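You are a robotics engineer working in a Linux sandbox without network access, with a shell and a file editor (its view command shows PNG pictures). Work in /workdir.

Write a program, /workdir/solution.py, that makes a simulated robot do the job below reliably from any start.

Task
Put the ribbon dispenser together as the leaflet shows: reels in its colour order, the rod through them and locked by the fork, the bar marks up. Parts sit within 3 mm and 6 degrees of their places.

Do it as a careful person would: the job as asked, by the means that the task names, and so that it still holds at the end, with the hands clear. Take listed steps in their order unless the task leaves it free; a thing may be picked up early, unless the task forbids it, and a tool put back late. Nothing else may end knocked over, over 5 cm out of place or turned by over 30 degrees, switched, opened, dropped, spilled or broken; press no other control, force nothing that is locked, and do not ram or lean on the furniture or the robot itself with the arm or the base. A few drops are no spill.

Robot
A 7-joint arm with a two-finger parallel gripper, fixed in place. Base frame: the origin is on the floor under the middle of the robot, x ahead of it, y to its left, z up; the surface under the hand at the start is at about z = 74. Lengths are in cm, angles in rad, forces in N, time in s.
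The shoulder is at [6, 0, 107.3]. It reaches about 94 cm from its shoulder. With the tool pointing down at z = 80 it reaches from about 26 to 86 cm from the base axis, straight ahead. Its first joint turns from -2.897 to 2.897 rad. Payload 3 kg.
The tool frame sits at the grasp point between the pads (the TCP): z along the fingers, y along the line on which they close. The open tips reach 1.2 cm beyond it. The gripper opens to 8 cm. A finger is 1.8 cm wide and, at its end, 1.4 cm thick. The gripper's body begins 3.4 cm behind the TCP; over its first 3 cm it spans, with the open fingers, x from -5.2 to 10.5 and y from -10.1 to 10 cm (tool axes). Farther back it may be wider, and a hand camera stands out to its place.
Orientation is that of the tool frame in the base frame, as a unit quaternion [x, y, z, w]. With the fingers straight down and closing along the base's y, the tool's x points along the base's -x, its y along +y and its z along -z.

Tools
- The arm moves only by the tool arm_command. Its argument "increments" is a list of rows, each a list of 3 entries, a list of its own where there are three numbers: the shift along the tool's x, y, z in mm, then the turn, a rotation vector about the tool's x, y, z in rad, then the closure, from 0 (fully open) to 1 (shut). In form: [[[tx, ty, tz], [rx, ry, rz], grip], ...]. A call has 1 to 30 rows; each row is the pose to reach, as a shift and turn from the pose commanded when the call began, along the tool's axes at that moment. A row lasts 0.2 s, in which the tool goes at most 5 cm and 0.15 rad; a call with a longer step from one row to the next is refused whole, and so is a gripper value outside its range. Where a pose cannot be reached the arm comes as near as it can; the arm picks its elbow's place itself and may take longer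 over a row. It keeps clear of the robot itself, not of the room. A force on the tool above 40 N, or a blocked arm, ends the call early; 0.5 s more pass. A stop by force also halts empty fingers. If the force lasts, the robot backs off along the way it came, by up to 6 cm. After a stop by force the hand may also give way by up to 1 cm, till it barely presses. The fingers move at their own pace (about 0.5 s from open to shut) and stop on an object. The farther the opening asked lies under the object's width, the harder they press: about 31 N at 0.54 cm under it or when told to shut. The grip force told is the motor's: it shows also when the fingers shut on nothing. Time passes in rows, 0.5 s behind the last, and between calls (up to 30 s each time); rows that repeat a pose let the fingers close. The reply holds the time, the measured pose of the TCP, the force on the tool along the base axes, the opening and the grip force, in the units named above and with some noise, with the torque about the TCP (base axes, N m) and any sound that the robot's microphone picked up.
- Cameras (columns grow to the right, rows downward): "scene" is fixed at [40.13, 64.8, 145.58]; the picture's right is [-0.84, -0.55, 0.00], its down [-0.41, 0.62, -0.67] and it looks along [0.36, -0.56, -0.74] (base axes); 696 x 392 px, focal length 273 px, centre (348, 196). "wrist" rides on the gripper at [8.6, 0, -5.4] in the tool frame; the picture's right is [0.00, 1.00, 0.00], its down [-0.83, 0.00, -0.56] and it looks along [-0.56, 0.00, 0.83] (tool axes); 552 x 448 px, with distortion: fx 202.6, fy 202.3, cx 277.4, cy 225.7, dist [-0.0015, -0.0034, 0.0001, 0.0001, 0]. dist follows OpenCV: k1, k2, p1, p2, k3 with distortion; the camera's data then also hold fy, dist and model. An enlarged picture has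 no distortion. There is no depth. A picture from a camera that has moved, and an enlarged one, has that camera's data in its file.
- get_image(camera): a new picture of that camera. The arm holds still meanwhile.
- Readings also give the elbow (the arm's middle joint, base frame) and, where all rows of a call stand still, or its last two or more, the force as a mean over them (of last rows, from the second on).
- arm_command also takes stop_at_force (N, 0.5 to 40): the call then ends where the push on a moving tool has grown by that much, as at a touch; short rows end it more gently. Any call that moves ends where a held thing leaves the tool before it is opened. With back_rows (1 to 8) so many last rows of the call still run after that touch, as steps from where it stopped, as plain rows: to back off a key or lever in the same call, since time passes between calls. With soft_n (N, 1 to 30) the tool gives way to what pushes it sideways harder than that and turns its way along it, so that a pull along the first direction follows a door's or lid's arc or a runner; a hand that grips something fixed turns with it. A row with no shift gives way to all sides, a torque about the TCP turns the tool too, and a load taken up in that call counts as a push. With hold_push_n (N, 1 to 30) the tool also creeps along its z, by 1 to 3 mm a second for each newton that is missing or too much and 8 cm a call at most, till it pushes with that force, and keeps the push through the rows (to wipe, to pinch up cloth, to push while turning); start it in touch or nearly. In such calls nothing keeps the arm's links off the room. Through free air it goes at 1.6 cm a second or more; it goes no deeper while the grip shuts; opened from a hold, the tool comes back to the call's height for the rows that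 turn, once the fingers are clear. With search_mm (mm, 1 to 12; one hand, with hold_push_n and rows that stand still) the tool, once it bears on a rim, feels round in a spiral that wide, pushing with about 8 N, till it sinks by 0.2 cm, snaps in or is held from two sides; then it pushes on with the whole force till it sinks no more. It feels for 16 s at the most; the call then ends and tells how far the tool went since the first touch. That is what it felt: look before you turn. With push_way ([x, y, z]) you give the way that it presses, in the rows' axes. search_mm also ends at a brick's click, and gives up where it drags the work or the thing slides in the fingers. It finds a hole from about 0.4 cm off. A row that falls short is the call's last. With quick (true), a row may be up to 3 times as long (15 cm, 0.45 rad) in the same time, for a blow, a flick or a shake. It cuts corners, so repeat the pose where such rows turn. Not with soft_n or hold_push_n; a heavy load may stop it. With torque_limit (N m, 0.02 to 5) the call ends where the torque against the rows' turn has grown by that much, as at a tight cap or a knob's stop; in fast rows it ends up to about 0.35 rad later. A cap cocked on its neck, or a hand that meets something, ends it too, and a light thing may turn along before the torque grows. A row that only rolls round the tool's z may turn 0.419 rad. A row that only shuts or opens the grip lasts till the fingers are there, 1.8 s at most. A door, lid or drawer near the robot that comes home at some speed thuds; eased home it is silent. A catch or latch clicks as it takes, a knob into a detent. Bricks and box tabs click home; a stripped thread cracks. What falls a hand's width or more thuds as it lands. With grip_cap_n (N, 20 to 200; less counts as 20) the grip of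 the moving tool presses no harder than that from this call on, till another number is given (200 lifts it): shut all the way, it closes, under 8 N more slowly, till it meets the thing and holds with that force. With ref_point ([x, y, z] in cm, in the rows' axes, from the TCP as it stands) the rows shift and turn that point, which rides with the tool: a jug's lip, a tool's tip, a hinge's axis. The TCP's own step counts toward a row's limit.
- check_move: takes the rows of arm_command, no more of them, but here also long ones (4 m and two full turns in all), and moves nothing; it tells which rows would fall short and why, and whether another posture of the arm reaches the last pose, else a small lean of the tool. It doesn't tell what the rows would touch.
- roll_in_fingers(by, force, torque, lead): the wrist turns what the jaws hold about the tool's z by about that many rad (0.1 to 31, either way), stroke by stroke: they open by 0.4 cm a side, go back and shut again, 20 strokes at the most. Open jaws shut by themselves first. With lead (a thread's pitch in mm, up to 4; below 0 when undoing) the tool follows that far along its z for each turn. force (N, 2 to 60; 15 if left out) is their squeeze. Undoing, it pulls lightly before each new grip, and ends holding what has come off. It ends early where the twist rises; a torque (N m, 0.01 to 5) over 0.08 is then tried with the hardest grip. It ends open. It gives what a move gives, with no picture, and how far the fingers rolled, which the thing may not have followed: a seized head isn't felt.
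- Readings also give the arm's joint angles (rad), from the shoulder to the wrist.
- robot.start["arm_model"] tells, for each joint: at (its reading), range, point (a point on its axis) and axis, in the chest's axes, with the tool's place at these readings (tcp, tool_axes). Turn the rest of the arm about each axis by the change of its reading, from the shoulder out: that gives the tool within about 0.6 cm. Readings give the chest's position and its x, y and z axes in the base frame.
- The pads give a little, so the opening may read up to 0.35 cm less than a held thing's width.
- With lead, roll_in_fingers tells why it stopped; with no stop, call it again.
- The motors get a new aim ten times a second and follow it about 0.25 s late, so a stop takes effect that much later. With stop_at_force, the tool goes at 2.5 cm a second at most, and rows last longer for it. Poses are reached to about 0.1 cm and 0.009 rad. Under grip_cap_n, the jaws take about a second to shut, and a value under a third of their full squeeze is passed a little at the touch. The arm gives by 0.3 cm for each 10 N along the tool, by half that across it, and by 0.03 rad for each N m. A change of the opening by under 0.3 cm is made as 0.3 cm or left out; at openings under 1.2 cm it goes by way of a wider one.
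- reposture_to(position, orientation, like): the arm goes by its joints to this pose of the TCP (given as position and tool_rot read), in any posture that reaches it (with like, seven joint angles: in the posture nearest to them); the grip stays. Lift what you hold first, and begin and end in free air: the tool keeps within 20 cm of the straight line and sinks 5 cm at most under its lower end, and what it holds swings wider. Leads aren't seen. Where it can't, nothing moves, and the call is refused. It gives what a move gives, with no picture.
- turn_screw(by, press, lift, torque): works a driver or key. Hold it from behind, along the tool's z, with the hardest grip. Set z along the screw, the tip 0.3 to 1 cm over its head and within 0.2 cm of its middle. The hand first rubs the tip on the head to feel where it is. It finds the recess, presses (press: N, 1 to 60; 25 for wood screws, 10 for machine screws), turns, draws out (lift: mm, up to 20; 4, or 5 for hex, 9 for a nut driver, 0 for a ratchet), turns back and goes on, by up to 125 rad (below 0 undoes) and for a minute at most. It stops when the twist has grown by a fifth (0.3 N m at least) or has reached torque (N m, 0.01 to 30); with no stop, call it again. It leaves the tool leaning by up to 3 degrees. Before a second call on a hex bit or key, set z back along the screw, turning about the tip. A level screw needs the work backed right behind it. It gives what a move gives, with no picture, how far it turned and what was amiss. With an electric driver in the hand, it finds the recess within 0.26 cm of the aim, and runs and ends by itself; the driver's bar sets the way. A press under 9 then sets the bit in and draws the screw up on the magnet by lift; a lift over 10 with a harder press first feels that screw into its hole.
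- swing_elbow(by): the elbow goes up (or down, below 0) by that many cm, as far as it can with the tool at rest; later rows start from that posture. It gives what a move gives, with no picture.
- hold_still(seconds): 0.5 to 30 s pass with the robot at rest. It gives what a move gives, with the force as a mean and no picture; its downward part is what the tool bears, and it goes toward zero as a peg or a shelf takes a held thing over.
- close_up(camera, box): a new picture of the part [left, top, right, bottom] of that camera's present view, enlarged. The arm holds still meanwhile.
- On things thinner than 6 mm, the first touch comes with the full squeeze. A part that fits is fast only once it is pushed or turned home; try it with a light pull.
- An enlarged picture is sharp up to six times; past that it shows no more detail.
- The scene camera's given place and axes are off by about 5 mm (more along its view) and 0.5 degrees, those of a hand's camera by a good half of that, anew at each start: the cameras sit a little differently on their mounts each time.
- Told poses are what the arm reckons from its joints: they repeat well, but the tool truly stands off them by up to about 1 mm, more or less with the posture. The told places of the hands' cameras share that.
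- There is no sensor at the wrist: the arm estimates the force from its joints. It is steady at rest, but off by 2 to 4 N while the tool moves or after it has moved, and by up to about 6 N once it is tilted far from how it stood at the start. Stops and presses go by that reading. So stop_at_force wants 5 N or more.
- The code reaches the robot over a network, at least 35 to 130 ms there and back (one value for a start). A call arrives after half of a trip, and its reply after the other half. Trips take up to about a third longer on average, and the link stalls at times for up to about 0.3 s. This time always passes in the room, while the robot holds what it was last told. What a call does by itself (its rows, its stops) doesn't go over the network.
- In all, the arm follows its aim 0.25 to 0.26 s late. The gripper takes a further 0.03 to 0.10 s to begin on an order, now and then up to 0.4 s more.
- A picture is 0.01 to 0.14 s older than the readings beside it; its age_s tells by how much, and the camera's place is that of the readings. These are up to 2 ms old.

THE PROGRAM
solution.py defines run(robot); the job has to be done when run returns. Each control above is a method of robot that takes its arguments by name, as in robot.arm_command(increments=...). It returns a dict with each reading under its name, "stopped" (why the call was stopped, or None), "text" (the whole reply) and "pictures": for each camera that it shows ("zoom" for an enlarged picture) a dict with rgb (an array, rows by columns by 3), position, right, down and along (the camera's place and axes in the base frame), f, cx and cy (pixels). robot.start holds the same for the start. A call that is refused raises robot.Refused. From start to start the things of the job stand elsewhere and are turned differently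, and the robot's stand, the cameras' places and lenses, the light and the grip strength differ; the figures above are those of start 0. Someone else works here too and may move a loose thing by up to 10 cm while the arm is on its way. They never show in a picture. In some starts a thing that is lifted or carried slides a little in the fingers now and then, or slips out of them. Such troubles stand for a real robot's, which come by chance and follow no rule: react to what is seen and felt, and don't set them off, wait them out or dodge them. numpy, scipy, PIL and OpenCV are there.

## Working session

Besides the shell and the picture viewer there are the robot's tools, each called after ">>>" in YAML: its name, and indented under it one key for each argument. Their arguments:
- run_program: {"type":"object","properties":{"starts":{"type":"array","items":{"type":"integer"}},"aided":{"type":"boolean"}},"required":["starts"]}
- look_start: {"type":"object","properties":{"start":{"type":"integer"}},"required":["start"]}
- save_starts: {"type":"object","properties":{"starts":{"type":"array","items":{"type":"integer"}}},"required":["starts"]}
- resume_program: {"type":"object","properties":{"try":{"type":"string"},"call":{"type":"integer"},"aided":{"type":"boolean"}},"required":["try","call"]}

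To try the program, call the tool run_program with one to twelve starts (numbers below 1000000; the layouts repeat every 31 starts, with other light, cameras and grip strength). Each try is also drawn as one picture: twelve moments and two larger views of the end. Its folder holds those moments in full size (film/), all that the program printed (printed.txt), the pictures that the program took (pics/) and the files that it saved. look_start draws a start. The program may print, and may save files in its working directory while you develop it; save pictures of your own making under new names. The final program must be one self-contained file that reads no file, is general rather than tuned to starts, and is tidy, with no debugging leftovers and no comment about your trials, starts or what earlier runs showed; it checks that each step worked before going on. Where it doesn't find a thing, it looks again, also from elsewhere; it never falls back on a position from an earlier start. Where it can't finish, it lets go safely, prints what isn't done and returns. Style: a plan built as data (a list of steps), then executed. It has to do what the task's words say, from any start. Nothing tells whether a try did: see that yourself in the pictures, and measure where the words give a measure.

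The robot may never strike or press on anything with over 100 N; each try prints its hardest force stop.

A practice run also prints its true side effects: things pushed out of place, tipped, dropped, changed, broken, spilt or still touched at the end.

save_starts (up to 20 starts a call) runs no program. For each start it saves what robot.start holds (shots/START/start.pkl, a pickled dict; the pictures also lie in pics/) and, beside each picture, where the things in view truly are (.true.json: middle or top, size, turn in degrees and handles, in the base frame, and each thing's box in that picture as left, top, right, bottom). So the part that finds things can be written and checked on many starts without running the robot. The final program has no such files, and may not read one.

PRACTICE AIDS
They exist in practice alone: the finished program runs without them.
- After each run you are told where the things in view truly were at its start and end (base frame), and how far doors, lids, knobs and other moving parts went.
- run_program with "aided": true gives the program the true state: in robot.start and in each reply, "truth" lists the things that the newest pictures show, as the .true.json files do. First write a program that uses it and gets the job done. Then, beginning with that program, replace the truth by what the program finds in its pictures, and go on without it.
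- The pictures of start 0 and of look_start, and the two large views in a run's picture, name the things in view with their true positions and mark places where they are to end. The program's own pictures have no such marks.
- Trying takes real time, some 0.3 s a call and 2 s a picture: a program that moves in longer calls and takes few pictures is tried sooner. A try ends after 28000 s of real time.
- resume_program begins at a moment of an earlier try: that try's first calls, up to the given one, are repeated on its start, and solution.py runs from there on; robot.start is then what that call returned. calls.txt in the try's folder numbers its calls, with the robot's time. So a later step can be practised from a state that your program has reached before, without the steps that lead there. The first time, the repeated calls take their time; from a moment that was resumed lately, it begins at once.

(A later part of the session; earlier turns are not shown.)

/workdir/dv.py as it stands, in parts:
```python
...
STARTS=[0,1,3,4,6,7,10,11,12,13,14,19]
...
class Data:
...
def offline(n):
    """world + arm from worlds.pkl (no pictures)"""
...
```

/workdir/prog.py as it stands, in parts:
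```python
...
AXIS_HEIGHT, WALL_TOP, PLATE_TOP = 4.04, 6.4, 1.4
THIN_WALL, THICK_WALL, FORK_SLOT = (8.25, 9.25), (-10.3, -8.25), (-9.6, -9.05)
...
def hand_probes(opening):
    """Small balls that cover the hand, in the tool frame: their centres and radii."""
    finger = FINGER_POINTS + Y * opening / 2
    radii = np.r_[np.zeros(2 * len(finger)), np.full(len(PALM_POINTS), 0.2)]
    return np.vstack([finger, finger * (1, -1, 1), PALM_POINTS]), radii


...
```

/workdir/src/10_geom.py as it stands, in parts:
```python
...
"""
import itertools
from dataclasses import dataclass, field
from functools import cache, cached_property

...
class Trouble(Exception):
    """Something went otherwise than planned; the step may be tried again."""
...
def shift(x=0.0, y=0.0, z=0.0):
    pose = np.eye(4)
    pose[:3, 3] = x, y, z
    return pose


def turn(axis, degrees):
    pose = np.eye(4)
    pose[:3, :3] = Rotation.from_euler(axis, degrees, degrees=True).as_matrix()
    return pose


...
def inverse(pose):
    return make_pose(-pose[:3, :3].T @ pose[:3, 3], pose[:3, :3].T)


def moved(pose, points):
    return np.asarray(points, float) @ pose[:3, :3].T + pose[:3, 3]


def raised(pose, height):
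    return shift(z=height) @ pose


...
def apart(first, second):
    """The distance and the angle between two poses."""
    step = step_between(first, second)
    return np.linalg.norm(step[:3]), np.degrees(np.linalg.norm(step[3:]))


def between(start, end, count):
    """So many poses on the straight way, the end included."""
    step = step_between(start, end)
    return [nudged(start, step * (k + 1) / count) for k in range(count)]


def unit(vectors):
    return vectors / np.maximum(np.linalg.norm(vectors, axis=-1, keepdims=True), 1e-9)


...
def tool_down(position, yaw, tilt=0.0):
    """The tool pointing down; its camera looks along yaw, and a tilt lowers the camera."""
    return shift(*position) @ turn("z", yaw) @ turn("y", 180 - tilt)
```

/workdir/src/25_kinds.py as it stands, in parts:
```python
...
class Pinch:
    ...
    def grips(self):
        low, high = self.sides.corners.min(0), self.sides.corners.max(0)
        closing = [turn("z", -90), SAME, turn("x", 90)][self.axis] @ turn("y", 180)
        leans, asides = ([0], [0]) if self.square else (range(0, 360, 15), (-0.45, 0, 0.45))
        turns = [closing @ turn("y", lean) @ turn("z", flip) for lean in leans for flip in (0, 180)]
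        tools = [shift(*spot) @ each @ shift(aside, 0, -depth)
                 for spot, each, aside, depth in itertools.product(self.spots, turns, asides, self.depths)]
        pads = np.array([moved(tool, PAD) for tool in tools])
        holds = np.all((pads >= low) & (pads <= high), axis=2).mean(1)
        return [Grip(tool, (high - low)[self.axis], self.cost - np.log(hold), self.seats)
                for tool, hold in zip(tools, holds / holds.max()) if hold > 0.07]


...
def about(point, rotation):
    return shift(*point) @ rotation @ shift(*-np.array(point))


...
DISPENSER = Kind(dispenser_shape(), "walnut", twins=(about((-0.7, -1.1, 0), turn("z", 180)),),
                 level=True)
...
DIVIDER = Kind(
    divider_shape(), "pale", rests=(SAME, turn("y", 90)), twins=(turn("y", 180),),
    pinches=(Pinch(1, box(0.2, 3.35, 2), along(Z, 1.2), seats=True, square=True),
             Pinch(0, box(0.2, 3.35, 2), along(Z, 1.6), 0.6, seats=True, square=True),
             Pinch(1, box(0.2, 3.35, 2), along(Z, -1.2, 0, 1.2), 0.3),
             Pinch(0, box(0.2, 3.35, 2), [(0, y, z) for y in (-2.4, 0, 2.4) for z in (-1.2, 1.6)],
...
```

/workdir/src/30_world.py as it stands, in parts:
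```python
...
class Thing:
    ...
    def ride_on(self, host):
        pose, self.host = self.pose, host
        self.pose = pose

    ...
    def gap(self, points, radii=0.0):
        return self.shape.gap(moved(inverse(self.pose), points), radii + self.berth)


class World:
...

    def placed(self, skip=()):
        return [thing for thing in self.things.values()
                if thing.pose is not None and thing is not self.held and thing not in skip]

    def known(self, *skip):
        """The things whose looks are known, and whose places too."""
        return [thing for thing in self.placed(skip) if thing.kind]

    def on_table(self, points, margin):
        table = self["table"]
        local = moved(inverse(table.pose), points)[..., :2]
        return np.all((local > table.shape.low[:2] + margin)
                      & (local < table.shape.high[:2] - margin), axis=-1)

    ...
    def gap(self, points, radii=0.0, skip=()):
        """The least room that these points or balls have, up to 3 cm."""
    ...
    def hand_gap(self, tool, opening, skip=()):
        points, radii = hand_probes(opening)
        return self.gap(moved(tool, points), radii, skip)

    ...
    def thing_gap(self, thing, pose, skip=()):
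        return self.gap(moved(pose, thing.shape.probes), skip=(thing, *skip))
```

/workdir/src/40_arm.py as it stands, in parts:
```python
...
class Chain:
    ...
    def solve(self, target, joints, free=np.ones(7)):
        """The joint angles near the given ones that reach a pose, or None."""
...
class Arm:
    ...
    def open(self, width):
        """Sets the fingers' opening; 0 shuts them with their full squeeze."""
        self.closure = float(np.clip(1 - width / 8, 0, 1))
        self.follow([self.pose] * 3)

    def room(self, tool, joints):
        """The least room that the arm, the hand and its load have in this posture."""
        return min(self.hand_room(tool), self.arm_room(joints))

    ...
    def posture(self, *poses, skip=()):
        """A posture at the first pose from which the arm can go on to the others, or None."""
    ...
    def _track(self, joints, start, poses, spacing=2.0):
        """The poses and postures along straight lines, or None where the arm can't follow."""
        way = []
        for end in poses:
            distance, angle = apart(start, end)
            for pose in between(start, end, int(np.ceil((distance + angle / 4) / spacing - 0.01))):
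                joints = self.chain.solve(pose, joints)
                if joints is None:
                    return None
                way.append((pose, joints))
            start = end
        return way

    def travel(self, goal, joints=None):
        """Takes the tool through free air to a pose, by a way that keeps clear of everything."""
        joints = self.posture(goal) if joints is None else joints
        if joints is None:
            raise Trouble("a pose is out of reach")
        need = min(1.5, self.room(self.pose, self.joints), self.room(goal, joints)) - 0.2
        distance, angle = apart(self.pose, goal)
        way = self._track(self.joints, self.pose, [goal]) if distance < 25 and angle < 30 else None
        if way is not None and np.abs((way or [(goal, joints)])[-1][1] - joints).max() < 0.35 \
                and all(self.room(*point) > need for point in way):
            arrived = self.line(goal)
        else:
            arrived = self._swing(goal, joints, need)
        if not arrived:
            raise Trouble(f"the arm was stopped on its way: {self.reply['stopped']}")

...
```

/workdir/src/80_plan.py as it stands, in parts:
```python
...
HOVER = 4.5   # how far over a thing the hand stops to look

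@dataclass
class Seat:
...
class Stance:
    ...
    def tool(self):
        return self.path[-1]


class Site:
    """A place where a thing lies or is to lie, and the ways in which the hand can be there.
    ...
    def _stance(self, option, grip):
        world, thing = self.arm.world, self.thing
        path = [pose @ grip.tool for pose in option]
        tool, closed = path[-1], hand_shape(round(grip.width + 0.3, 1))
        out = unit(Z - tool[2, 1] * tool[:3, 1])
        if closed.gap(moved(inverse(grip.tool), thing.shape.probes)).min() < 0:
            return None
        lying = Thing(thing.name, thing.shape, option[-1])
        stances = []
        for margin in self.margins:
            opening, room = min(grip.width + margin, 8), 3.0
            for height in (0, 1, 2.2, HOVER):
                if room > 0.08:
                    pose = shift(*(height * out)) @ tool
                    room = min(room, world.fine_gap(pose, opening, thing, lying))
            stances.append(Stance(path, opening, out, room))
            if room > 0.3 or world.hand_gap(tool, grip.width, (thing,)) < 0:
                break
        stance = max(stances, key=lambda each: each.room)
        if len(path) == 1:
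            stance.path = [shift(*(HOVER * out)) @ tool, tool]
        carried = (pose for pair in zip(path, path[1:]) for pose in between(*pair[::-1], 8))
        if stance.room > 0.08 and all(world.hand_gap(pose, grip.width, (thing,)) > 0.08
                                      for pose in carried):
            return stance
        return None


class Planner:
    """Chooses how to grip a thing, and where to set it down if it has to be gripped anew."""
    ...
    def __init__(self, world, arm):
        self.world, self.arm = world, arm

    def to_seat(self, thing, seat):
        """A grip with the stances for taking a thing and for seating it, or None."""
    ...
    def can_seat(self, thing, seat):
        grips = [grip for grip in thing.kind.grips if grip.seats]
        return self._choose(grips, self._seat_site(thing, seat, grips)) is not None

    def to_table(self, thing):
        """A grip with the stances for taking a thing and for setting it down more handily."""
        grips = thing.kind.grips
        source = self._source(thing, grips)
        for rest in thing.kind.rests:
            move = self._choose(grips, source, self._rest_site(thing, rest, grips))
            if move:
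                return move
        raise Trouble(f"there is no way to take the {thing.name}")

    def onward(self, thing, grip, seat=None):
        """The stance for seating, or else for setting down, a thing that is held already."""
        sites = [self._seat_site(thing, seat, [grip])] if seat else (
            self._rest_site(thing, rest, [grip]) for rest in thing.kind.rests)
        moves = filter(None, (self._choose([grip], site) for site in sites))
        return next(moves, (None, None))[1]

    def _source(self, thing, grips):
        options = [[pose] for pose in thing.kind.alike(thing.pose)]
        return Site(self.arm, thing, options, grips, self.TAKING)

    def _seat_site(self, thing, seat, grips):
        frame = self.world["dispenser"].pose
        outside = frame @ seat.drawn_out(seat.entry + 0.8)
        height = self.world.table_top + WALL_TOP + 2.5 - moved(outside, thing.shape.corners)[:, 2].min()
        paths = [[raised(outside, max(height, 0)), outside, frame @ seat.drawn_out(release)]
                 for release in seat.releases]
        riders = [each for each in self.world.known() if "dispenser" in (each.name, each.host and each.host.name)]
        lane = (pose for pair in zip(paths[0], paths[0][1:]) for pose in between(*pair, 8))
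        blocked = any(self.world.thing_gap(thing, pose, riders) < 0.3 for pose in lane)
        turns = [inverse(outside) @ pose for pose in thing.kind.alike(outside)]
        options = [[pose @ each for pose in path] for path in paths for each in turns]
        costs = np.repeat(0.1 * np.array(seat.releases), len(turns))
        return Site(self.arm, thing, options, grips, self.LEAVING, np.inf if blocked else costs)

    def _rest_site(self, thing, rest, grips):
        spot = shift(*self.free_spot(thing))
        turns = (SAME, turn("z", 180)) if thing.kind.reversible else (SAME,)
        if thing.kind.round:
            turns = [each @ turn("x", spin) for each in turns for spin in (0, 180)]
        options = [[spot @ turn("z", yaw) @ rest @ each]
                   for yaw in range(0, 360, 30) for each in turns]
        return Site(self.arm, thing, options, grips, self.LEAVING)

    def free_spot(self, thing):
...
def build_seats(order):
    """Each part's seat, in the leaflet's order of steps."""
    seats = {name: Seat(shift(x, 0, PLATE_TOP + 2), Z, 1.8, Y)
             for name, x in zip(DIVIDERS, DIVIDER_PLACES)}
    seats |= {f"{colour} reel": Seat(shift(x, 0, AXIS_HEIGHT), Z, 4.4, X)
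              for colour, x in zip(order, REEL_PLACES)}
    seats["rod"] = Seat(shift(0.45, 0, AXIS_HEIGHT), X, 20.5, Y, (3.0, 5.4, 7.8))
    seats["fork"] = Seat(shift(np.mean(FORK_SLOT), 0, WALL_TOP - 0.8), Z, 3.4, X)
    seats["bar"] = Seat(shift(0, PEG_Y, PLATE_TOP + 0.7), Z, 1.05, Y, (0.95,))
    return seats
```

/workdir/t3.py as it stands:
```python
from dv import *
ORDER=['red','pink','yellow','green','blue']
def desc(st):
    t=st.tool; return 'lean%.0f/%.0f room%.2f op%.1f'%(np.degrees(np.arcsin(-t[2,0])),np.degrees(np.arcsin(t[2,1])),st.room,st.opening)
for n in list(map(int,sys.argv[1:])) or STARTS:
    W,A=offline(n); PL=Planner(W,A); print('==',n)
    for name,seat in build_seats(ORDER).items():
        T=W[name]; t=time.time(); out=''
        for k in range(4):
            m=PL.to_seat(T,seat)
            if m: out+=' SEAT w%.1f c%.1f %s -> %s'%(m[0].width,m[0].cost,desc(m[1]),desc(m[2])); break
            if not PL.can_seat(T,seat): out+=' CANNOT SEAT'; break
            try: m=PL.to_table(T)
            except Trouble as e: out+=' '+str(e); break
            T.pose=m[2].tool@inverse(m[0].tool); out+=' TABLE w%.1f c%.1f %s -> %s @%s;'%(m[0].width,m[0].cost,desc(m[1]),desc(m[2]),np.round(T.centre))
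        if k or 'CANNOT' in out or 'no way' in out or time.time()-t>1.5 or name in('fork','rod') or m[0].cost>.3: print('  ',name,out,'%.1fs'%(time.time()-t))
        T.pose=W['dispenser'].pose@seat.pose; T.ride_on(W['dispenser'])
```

```bash
cd /workdir; sed -i "s/T=W\[name\]; t=time.time(); out=''/T=W[name]; t=time.time(); out=''\n        if T.kind is DIVIDER and T.pose[2,2]<0: T.pose=T.pose@turn('y',180)/; s/time.time()-t>1.5 or //" t3.py; (python3 t3.py 1 3 4 6 7 10 > /tmp/o1 & python3 t3.py 11 12 13 14 19 > /tmp/o2; wait); cat /tmp/o1 /tmp/o2 | sed 's/room/r/g; s/lean//g' | cut -c1-190
```

```text
== 1
   yellow reel  TABLE w5.1 c0.4 29/-0 r0.24 op5.7 -> -60/0 r0.29 op6.0 @[40. 36. 77.]; SEAT w5.1 c0.0 0/0 r0.86 op6.9 -> -0/-0 r0.24 op6.0 0.9s
   green reel  TABLE w5.1 c0.4 28/-0 r0.28 op6.9 -> -60/0 r0.29 op6.0 @[40. 36. 77.]; SEAT w5.1 c0.0 0/0 r0.86 op6.9 -> -0/-0 r0.24 op6.0 0.9s
   rod  SEAT w0.9 c0.0 0/0 r0.60 op2.7 -> -0/-0 r0.46 op1.8 0.1s
   fork  there is no way to take the fork 2.8s
== 3
   green reel  TABLE w5.1 c0.4 29/-0 r0.26 op5.7 -> -60/0 r0.29 op6.0 @[40. 36. 77.]; SEAT w5.1 c0.0 -0/-0 r0.86 op6.9 -> -0/-0 r0.24 op6.0 1.7s
   rod  CANNOT SEAT 1.1s
   fork  TABLE w5.2 c1.7 3/-2 r0.25 op5.8 -> 0/0 r0.45 op6.1 @[40. 36. 75.]; SEAT w2.4 c1.2 -30/-0 r0.34 op4.2 -> 60/0 r0.08 op2.9 2.7s
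== 4
   yellow reel  TABLE w5.1 c0.4 29/1 r0.16 op6.9 -> -60/0 r0.29 op6.0 @[ 8. 53. 77.]; SEAT w5.1 c0.0 -0/0 r0.86 op6.9 -> 0/-0 r0.24 op6.0 2.3s
   green reel  TABLE w5.1 c0.3 21/0 r0.27 op6.9 -> -60/0 r0.29 op6.0 @[ 8. 53. 77.]; SEAT w5.1 c0.0 -0/0 r0.86 op6.9 -> -0/0 r0.24 op6.0 0.8s
   rod  SEAT w0.9 c0.0 2/0 r0.15 op1.5 -> -0/-0 r0.46 op1.8 0.2s
   fork  TABLE w5.2 c1.0 2/-2 r0.08 op5.8 -> 0/0 r0.30 op6.1 @[51. 11. 75.]; TABLE w2.4 c0.5 0/0 r0.30 op4.2 -> 0/0 r0.30 op3.3 @[51. 11. 75.]; TABLE w2.4 c0.5 0/0 r0.30 op4.2 -> 0/0 r0.30 o
== 6
   yellow reel  TABLE w5.1 c0.4 22/-2 r0.26 op5.7 -> -60/0 r0.41 op6.0 @[38. 38. 77.]; SEAT w5.1 c0.0 -0/0 r0.86 op6.9 -> 0/0 r0.24 op6.0 1.4s
   green reel  TABLE w5.1 c0.3 22/-0 r0.25 op6.9 -> -60/0 r0.29 op6.0 @[38. 38. 77.]; SEAT w5.1 c0.0 -0/0 r0.86 op6.9 -> 0/0 r0.24 op6.0 0.9s
   rod  SEAT w0.9 c0.0 5/-0 r0.39 op2.7 -> -0/-0 r0.46 op1.8 0.1s
   fork  there is no way to take the fork 2.7s
== 7
   green reel  TABLE w5.1 c0.4 29/0 r0.25 op6.9 -> -60/0 r0.29 op6.0 @[40. 36. 77.]; SEAT w5.1 c0.0 0/0 r0.86 op6.9 -> 0/-0 r0.24 op6.0 0.8s
   rod  TABLE w0.9 c0.5 -1/0 r0.91 op2.7 -> 2/0 r0.33 op1.8 @[45. 51. 75.]; SEAT w0.9 c0.0 2/0 r0.20 op2.7 -> 0/-0 r0.46 op1.8 0.5s
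   fork  SEAT w1.3 c0.3 1/0 r0.90 op3.1 -> -0/0 r0.32 op2.2 0.7s
== 10
   yellow reel  TABLE w5.1 c0.4 29/-0 r0.25 op5.7 -> -60/0 r0.29 op6.0 @[11. 53. 77.]; SEAT w5.1 c0.0 -0/-0 r0.86 op6.9 -> -0/-0 r0.24 op6.0 1.2s
   rod  SEAT w0.9 c0.0 -0/-0 r0.60 op2.7 -> -0/-0 r0.46 op1.8 0.1s
   fork  SEAT w1.3 c0.3 0/-1 r0.90 op3.1 -> 0/0 r0.32 op2.2 0.8s
== 11
   green reel  TABLE w5.1 c0.3 32/0 r0.23 op6.1 -> -30/0 r0.41 op6.0 @[ 6. 54. 77.]; SEAT w5.1 c0.0 0/0 r0.86 op6.9 -> -0/0 r0.24 op6.0 1.8s
   rod  CANNOT SEAT 0.0s
   fork  TABLE w5.2 c1.5 2/-3 r0.18 op5.8 -> 0/0 r0.45 op6.1 @[45. 26. 75.]; SEAT w2.4 c1.2 30/0 r0.34 op4.2 -> -60/0 r0.08 op3.3 3.1s
== 12
   pink reel  TABLE w5.1 c0.4 31/-0 r0.21 op6.9 -> -60/0 r0.29 op6.0 @[40. 36. 77.]; SEAT w5.1 c0.0 0/0 r0.86 op6.9 -> 0/-0 r0.24 op6.0 2.0s
   yellow reel  TABLE w5.1 c0.4 24/6 r0.16 op5.7 -> -60/0 r0.29 op6.0 @[40. 36. 77.]; SEAT w5.1 c0.0 0/0 r0.86 op6.9 -> -0/0 r0.24 op6.0 2.4s
   green reel  TABLE w5.1 c0.4 29/0 r0.27 op6.9 -> -60/0 r0.29 op6.0 @[40. 36. 77.]; SEAT w5.1 c0.0 0/0 r0.86 op6.9 -> 0/-0 r0.24 op6.0 0.8s
   rod  SEAT w0.9 c0.0 -0/0 r0.60 op2.7 -> 0/-0 r0.46 op1.8 0.1s
   fork  SEAT w1.3 c0.3 4/-3 r0.21 op3.1 -> 0/0 r0.32 op2.2 1.6s
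== 13
   green reel  TABLE w5.1 c0.4 28/-0 r0.31 op6.1 -> -60/0 r0.29 op6.0 @[40. 36. 77.]; SEAT w5.1 c0.0 0/0 r0.86 op6.9 -> 0/-0 r0.24 op6.0 0.9s
   rod  CANNOT SEAT 0.0s
   fork  there is no way to take the fork 1.8s
== 14
   green reel  TABLE w5.1 c0.4 29/-0 r0.26 op5.7 -> -60/0 r0.29 op6.0 @[11. 53. 77.]; SEAT w5.1 c0.0 0/0 r0.86 op6.9 -> 0/0 r0.24 op6.0 2.1s
   rod  SEAT w0.9 c0.0 -0/0 r0.60 op2.7 -> -0/-0 r0.46 op1.8 0.1s
   fork  TABLE w2.4 c1.2 -4/-13 r0.10 op3.0 -> -30/0 r0.34 op3.3 @[51. 11. 75.]; TABLE w2.4 c0.5 0/0 r0.30 op4.2 -> 0/0 r0.30 op3.3 @[51. 11. 75.]; TABLE w2.4 c0.5 0/0 r0.30 op4.2 -> 0/0 r0.
== 19
   yellow reel  TABLE w5.1 c0.4 28/-1 r0.27 op6.1 -> -60/0 r0.29 op6.0 @[40. 36. 77.]; SEAT w5.1 c0.0 0/0 r0.86 op6.9 -> 0/-0 r0.24 op6.0 1.1s
   green reel  TABLE w5.1 c0.4 28/0 r0.24 op6.9 -> -60/0 r0.29 op6.0 @[40. 36. 77.]; SEAT w5.1 c0.0 0/0 r0.86 op6.9 -> 0/-0 r0.24 op6.0 1.0s
   rod  TABLE w0.9 c0.5 -1/-0 r0.52 op2.7 -> 2/0 r0.27 op1.8 @[43. -9. 75.]; SEAT w0.9 c0.0 -2/0 r0.20 op2.7 -> 0/-0 r0.46 op1.8 0.7s
   fork  TABLE w2.4 c0.5 -1/-1 r0.09 op3.0 -> 0/0 r0.30 op3.3 @[40. 36. 75.]; TABLE w2.4 c0.5 0/0 r0.30 op4.2 -> 0/0 r0.30 op3.3 @[40. 36. 75.]; TABLE w2.4 c0.5 0/0 r0.30 op4.2 -> 0/0 r0.30 
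```

```bash
cd /workdir; python3 - <<'EOF'
p='/workdir/src/80_plan.py'; s=open(p).read()
s=s.replace('''Z, 3.4, X)''','''Z, 3.4, X, (0, 0.9, 1.8))''')
old=s[s.index('    def onward('):s.index('    def _source(')]
new=old+'''    def to_slide(self, thing):
        """The shut hand's path for sliding a thing out of a cramped place, and a posture for it."""
        world = self.world
        points = moved(thing.pose, thing.shape.probes)
        top = points[points[:, 2] > points[:, 2].max() - 0.25].mean(0)
        points, skip = points + 0.35 * Z, (thing, world["table"])

        def crampedness(slide):
            ends = points + slide
            return (0.04 * np.linalg.norm(slide) - min(world.gap(ends + 0.4 * Z, skip=skip), 2.5)
                    - 0.15 * min(world["walls"].gap(ends).min(), 12))

        def is_clear(path):
            return all(world.hand_gap(pose, 0, (thing,)) > 0.15 for pose in along_path(path))

        tools = [tool_down(top, yaw, tilt) @ shift(-0.9 * np.sign(tilt), 0, -1.2)
                 for tilt in sorted(range(-50, 36, 5), key=abs) for yaw in range(0, 360, 15)]
        tools = [tool for tool in tools if is_clear([raised(tool, HOVER), tool])]
        slides = [moved(turn("z", yaw), length * X)
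                  for yaw in range(0, 360, 10) for length in (2, 4, 7, 11, 16)]
        least = min(world.gap(points, skip=skip), 0.1) - 0.1
        for slide in sorted(slides, key=crampedness):
            if world.on_table(top + slide, 3) and np.linalg.norm((top + slide)[:2]) < 84 and all(
                    world.gap(points + part * slide, skip=skip) > least
                    for part in np.linspace(0, 1, 12)):
                for path in ([raised(tool, HOVER), tool, shift(*slide) @ tool] for tool in tools):
                    joints = self.arm.posture(*path) if is_clear(path[1:]) else None
                    if joints is not None:
                        return path, joints
        raise Trouble(f"there is no way to get at the {thing.name}")

    def has_room(self, seats):
        """Whether every part can be brought to its seat where the dispenser stands."""
        world, dispenser = self.world, self.world["dispenser"]
        with world.supposing():
            for name, seat in seats.items():
                world[name].pose = dispenser.pose @ seat.pose
                world[name].ride_on(dispenser)
            for name, seat in reversed(seats.items()):
                if not self.can_seat(world[name], seat):
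                    return False
                world[name].pose = None
        return True

    def to_swivel(self, seats):
        """The hand's path for turning the empty dispenser by an end wall till there is room."""
        world, dispenser = self.world, self.world["dispenser"]
        start = dispenser.pose
        least = min(world.thing_gap(dispenser, start, (world["table"],)), 1.0) - 0.2
        choices = itertools.product((THIN_WALL, THICK_WALL), range(-90, 91, 10), (0, -5, 5, -10, 10),
                                    (True, False))
        for wall, angle, pull, first in sorted(choices, key=lambda c: abs(c[1]) + 3 * abs(c[2])):
            pivot = (-np.mean(wall), -1.1, 0)
            poses = [start @ shift(pull * first) @ about(pivot, turn("z", part * angle))
                     for part in np.linspace(0, 1, abs(angle) // 5 + 1)]
            poses = [start, *poses, poses[-1] @ shift(pull * (not first))]
            if not all(world.thing_gap(dispenser, pose, (world["table"],)) > least
                       and world.on_table(moved(pose, dispenser.shape.corners), 2).all()
                       for pose in along_path(poses)):
                continue
            with world.supposing():
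                if not all(self._has_room_at(poses[-1] @ about(pivot, turn("z", more)), seats)
                           for more in (0, -6, 6)):
                    continue
            for yaw in (90, -90):
                path = [pose @ tool_down((np.mean(wall), 0, WALL_TOP - 0.7), yaw) for pose in poses]
                path = [raised(path[0], HOVER), *path]
                joints = self.arm.posture(*path)
                if joints is not None and all(world.hand_gap(pose, 4, (dispenser,)) > 0.5
                                              for pose in path):
                    return path, joints
        raise Trouble("there is no room to put the rod in")

    def _has_room_at(self, pose, seats):
        self.world["dispenser"].pose = pose
        return self.has_room(seats)

'''
s=s.replace(old,new)
s=s.replace('''        raise Trouble(f"there is no way to take the {thing.name}")
''','''        return None
''')
s=s.replace('''        carried = (pose for pair in zip(path, path[1:]) for pose in between(*pair[::-1], 8))
        if stance.room > 0.08 and all(world.hand_gap(pose, grip.width, (thing,)) > 0.08
                                      for pose in carried):''','''        if stance.room > 0.08 and all(world.hand_gap(pose, grip.width, (thing,)) > 0.08
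                                      for pose in along_path(path)):''')
s=s.replace('''        riders = [each for each in self.world.known() if "dispenser" in (each.name, each.host and each.host.name)]
        lane = (pose for pair in zip(paths[0], paths[0][1:]) for pose in between(*pair, 8))
        blocked = any(self.world.thing_gap(thing, pose, riders) < 0.3 for pose in lane)
''','''        filled = [each for each in self.world.known() if each.host or each.kind is DISPENSER]
        blocked = any(self.world.thing_gap(thing, pose, filled) < 0.3 for pose in along_path(paths[0]))
''')
s=s.replace('''        return Site(self.arm, thing, options, grips, self.LEAVING)
''','''        whims = 0.05 * self.random.random(len(options))
        return Site(self.arm, thing, options, grips, self.LEAVING, whims)
''')
s=s.replace('''        self.world, self.arm = world, arm

    def to_seat''','''        self.world, self.arm, self.random = world, arm, np.random.default_rng(0)

    def to_seat''')
open(p,'w').write(s)
p='/workdir/src/10_geom.py'; s=open(p).read()
s=s.replace('''def unit(vectors)''','''def along_path(poses, spacing=1.5):
    """The given poses, and others on the straight ways between them."""
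    yield poses[0]
    for start, end in zip(poses, poses[1:]):
        distance, angle = apart(start, end)
        yield from between(start, end, int(np.ceil((distance + angle / 4) / spacing - 0.01)))


def unit(vectors)''').replace('import itertools\n','import itertools\nfrom contextlib import contextmanager\n').replace('dataclass, field','dataclass')
open(p,'w').write(s)
p='/workdir/src/30_world.py'; s=open(p).read()
s=s.replace('''    def placed(self''','''    @contextmanager
    def supposing(self):
        """Lets things be moved in thought, and puts them back afterwards."""
        states = [(thing, vars(thing).copy()) for thing in self.things.values()]
        yield
        for thing, state in states:
            vars(thing).update(state)

    def placed(self''')
open(p,'w').write(s)
p='/workdir/src/40_arm.py'; s=open(p).read()
old=s[s.index('        way = []\n        for end in poses'):s.index('    def travel')]
s=s.replace(old,'''        way = []
        for pose in list(along_path([start, *poses], spacing))[1:]:
            joints = self.chain.solve(pose, joints)
            if joints is None:
                return None
            way.append((pose, joints))
        return way

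''')
open(p,'w').write(s)
p='/workdir/src/25_kinds.py'; s=open(p).read()
s=s.replace('range(0, 360, 15), (-0.45','range(0, 360, 10), (-0.45'); open(p,'w').write(s)
EOF
python3 build.py --only; cat > t3.py <<'EOF'
from dv import *
ORDER=['red','pink','yellow','green','blue']
def desc(st):
    t=st.tool; return '%.0f/%.0f r%.2f'%(np.degrees(np.arcsin(-t[2,0])),np.degrees(np.arcsin(t[2,1])),st.room)
def rehearse(W,A,verbose=True):
    PL=Planner(W,A); seats=build_seats(ORDER); D=W['dispenser']; t=time.time()
    if not PL.has_room(seats):
        path,_=PL.to_swivel(seats); old=D.pose; D.pose=path[-1]@inverse(path[1])@D.pose; print('   swivel',np.round(apart(old,D.pose)),'%.1fs'%(time.time()-t))
    for name,seat in seats.items():
        T=W[name]; t=time.time(); out=''
        if T.kind is DIVIDER and T.pose[2,2]<0: T.pose=T.pose@turn('y',180)
        for k in range(5):
            m=PL.to_seat(T,seat)
            if m: out+=' SEAT w%.1f c%.1f %s>%s short %.1f'%(m[0].width,m[0].cost,desc(m[1]),desc(m[2]),np.linalg.norm((m[2].tool@inverse(m[0].tool))[:3,3]-(D.pose@seat.pose)[:3,3])); break
            m=PL.to_table(T)
            if m: T.pose=m[2].tool@inverse(m[0].tool); out+=' TABLE w%.1f c%.1f %s>%s;'%(m[0].width,m[0].cost,desc(m[1]),desc(m[2])); continue
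            try: path,_=PL.to_slide(T)
            except Trouble as e: out+=' '+str(e); break
            d=path[2][:3,3]-path[1][:3,3]; T.pose=shift(*d)@T.pose; out+=' SLIDE %s lean%.0f;'%(np.round(d[:2]),np.degrees(np.arcsin(-path[1][2,0])))
        if k>1 or 'no way' in out or name in('fork','rod') or (m[0].cost>.3): print('  ',name,out,'%.1fs'%(time.time()-t))
        T.pose=D.pose@seat.pose; T.ride_on(D)
if __name__=='__main__':
    for n in list(map(int,sys.argv[1:])) or STARTS:
        print('==',n); rehearse(*offline(n))
EOF
(python3 t3.py 0 1 3 4 6 7 > /tmp/o1 2>&1 & python3 t3.py 10 11 12 13 14 19 > /tmp/o2 2>&1; wait); cat /tmp/o1 /tmp/o2 | cut -c1-200
```

```text
== 0
   rod  TABLE w2.4 c0.6 10/-0 r0.16>12/-0 r0.46; SEAT w0.9 c0.0 2/0 r0.20>-0/0 r0.46 short 3.0 1.2s
   fork  there is no way to get at the fork 3.2s
== 1
   rod  SEAT w0.9 c0.0 0/0 r0.60>-0/-0 r0.46 short 3.0 0.1s
   fork  SLIDE [-11.   0.] lean5; SEAT w2.4 c0.4 -51/-0 r0.13>40/-0 r0.34 short 1.8 5.2s
== 3
   swivel [ 2. 10.] 15.6s
   rod  TABLE w2.8 c1.0 15/-1 r0.16>-0/-2 r0.16; SEAT w0.9 c0.0 2/0 r0.11>0/0 r0.46 short 5.4 0.9s
   fork  TABLE w5.2 c1.7 3/-2 r0.25>0/0 r0.45; SEAT w2.4 c0.8 30/0 r0.12>-60/0 r0.45 short 0.9 3.1s
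== 4
   rod  SEAT w0.9 c0.0 2/0 r0.15>-0/-0 r0.46 short 3.0 0.2s
   fork  TABLE w5.2 c1.0 2/-2 r0.08>0/0 r0.30; SEAT w2.4 c0.8 30/0 r0.12>-60/-0 r0.45 short 1.8 2.8s
== 6
   rod  SEAT w0.9 c0.0 5/-0 r0.39>-0/-0 r0.46 short 3.0 0.1s
   fork  SLIDE [-15.   5.] lean0; SEAT w2.4 c0.6 -41/-0 r0.28>50/-0 r0.45 short 0.9 4.7s
== 7
   rod  TABLE w0.9 c0.4 -1/0 r0.91>2/0 r0.33; SEAT w0.9 c0.0 2/0 r0.20>0/-0 r0.46 short 3.0 0.6s
   fork  SEAT w1.3 c0.0 1/0 r0.90>0/-0 r0.45 short 0.9 0.1s
== 10
   rod  SEAT w0.9 c0.0 -0/-0 r0.60>-0/-0 r0.46 short 3.0 0.1s
   fork  SEAT w1.3 c0.0 0/-1 r0.90>-0/-0 r0.45 short 0.9 0.1s
== 11
   swivel [ 7. 20.] 52.1s
   rod  TABLE w2.8 c1.0 30/-1 r0.16>-0/-2 r0.16; SEAT w0.9 c0.0 2/0 r0.20>0/-15 r0.31 short 3.0 0.6s
   fork  TABLE w5.2 c1.5 2/-3 r0.18>0/0 r0.45; SEAT w2.4 c0.8 30/0 r0.12>-60/0 r0.45 short 0.9 2.7s
== 12
   rod  SEAT w0.9 c0.0 -0/0 r0.60>0/-0 r0.46 short 3.0 0.1s
   fork  SEAT w1.3 c0.0 4/-3 r0.24>0/0 r0.45 short 0.9 0.5s
== 13
   swivel [ 5. 30.] 26.4s
   rod  SEAT w0.9 c0.0 -0/0 r0.91>0/15 r0.31 short 7.8 0.4s
   fork  there is no way to get at the fork 1.8s
== 14
   rod  SEAT w0.9 c0.0 -0/0 r0.60>-0/-0 r0.46 short 3.0 0.1s
   fork  SEAT w2.4 c1.2 4/13 r0.10>-60/0 r0.45 short 1.8 2.2s
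== 19
   rod  TABLE w0.9 c0.4 1/-0 r0.91>-2/0 r0.24; SEAT w0.9 c0.0 -2/0 r0.20>0/-0 r0.46 short 3.0 0.6s
   fork  TABLE w2.4 c0.5 -1/-1 r0.09>0/0 r0.30; SEAT w2.4 c1.1 -50/-0 r0.24>40/-0 r0.45 short 1.8 6.2s
```

```bash
cd /workdir; cat > /tmp/g.py <<'EOF'
import sys; sys.path.insert(0,'/workdir')
from dv import *
for n in (0,13):
    W,A=offline(n); T=W['fork']; points=moved(T.pose,T.shape.probes); top=points[points[:,2]>points[:,2].max()-.25].mean(0)
    print(n,top,W['walls'].gap(top[None]),moved(inverse(W['board'].pose),[top,moved(T.pose,(0,0,-2.6))]),moved(inverse(W['board'].pose),W['table'].pose[:3,3]),W['table'].shape.low, np.round(T.pose[:3,:3],2).tolist())
    res=[]
    for tilt in range(-50,36,5):
        for yaw in range(0,360,15):
            tool=tool_down(top,yaw,tilt)@shift(-.9*np.sign(tilt),0,-1.2); pts,r=hand_probes(0); pts=moved(tool,pts)
            g={t.name:t.gap(pts,r).min() for t in W.placed((T,)) if 'div' not in t.name and t.name!='rod'}; k=min(g,key=g.get); res.append((round(g[k],2),k,tilt,yaw))
    print(sorted(res)[::-1][:8])
    print([t for t in Data(n).truth if 'fork' in t['name'] or 'board' in t['name']])
EOF
python3 /tmp/g.py; ls runs/010_start0 runs/011_start13 | head -20; ls runs/011_start13/pics | head -80 | tr '\n' ' '
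```

```text
0 [ 76.485 -28.075  75.389] [3.325] [[14.682  4.998  1.394]
 [14.508  0.605  0.916]] [-13.682 -71.381   0.004] [ 24. -31.  -4.] [[-0.04, 0.05, 1.0], [0.05, 1.0, -0.05], [-1.0, 0.05, -0.04]]
[(np.float64(-0.19), 'leaflet', 30, 285), (np.float64(-0.32), 'walls', 25, 285), (np.float64(-0.36), 'leaflet', 25, 255), (np.float64(-0.39), 'leaflet', -45, 105), (np.float64(-0.46), 'walls', -45, 120), (np.float64(-0.49), 'board', -50, 120), (np.float64(-0.49), 'board', -50, 105), (np.float64(-0.71), 'leaflet', 20, 270)]
[{'name': 'locking fork', 'centre': [74.8, -28.3, 74.6], 'size': [1.3, 2.4, 5.2], 'yaw': -2.0, 'tilt': 90, 'foot_top_z': [74.0, 75.3]}, {'name': 'parts board', 'centre': [71.5, -13.5, 75.6], 'size': [27.0, 17.0, 3.2], 'yaw': -90.0, 'tilt': 0, 'foot_top_z': [74.0, 77.2]}]
13 [ 71.955 -49.524  75.229] [1.876] [[15.218  1.154  1.228]
 [12.546 -2.345  0.808]] [-29.18  -74.072  -0.003] [ 24. -51.  -4.] [[-0.0, 0.67, 0.74], [0.08, 0.74, -0.67], [-1.0, 0.06, -0.05]]
[(np.float64(-0.42), 'walls', 35, 285), (np.float64(-0.63), 'walls', -50, 105), (np.float64(-0.65), 'board', -50, 90), (np.float64(-0.65), 'board', -50, 75), (np.float64(-0.76), 'walls', 30, 270), (np.float64(-0.91), 'board', 35, 270), (np.float64(-0.91), 'board', 35, 255), (np.float64(-1.1), 'walls', 30, 285)]
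[{'name': 'locking fork', 'centre': [70.5, -48.2, 74.8], 'size': [1.3, 2.4, 5.2], 'yaw': 86.0, 'tilt': 92, 'foot_top_z': [74.0, 75.6]}, {'name': 'parts board', 'centre': [71.8, -34.2, 75.6], 'size': [27.0, 17.0, 3.2], 'yaw': -94.0, 'tilt': 0, 'foot_top_z': [74.0, 77.2]}]
runs/010_start0:
calls.txt
data.pkl
film
film.png
pics
printed.txt
solution.py

runs/011_start13:
calls.txt
data.pkl
film
film.png
pics
printed.txt
solution.py
000_scene.json 000_scene.png 000_wrist.json 000_wrist.png 002_wrist.json 002_wrist.png 004_wrist.json 004_wrist.png 007_wrist.json 007_wrist.png 010_wrist.json 010_wrist.png 013_wrist.json 013_wrist.png 014_zoom.json 014_zoom.png 016_wrist.json 016_wrist.png 017_zoom.json 017_zoom.png 020_wrist.json 020_wrist.png 021_zoom.json 021_zoom.png 023_wrist.json 023_wrist.png 024_zoom.json 024_zoom.png 027_wrist.json 027_wrist.png 028_zoom.json 028_zoom.png 030_wrist.json 030_wrist.png 032_wrist.json 032_wrist.png 035_wrist.json 035_wrist.png 037_wrist.json 037_wrist.png 040_wrist.json 040_wrist.png 043_wrist.json 043_wrist.png 046_wrist.json 046_wrist.png 048_wrist.json 048_wrist.png 052_wrist.json 052_wrist.png 054_wrist.json 054_wrist.png 057_wrist.json 057_wrist.png 059_wrist.json 059_wrist.png 062_wrist.json 062_wrist.png 064_wrist.json 064_wrist.png 
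```

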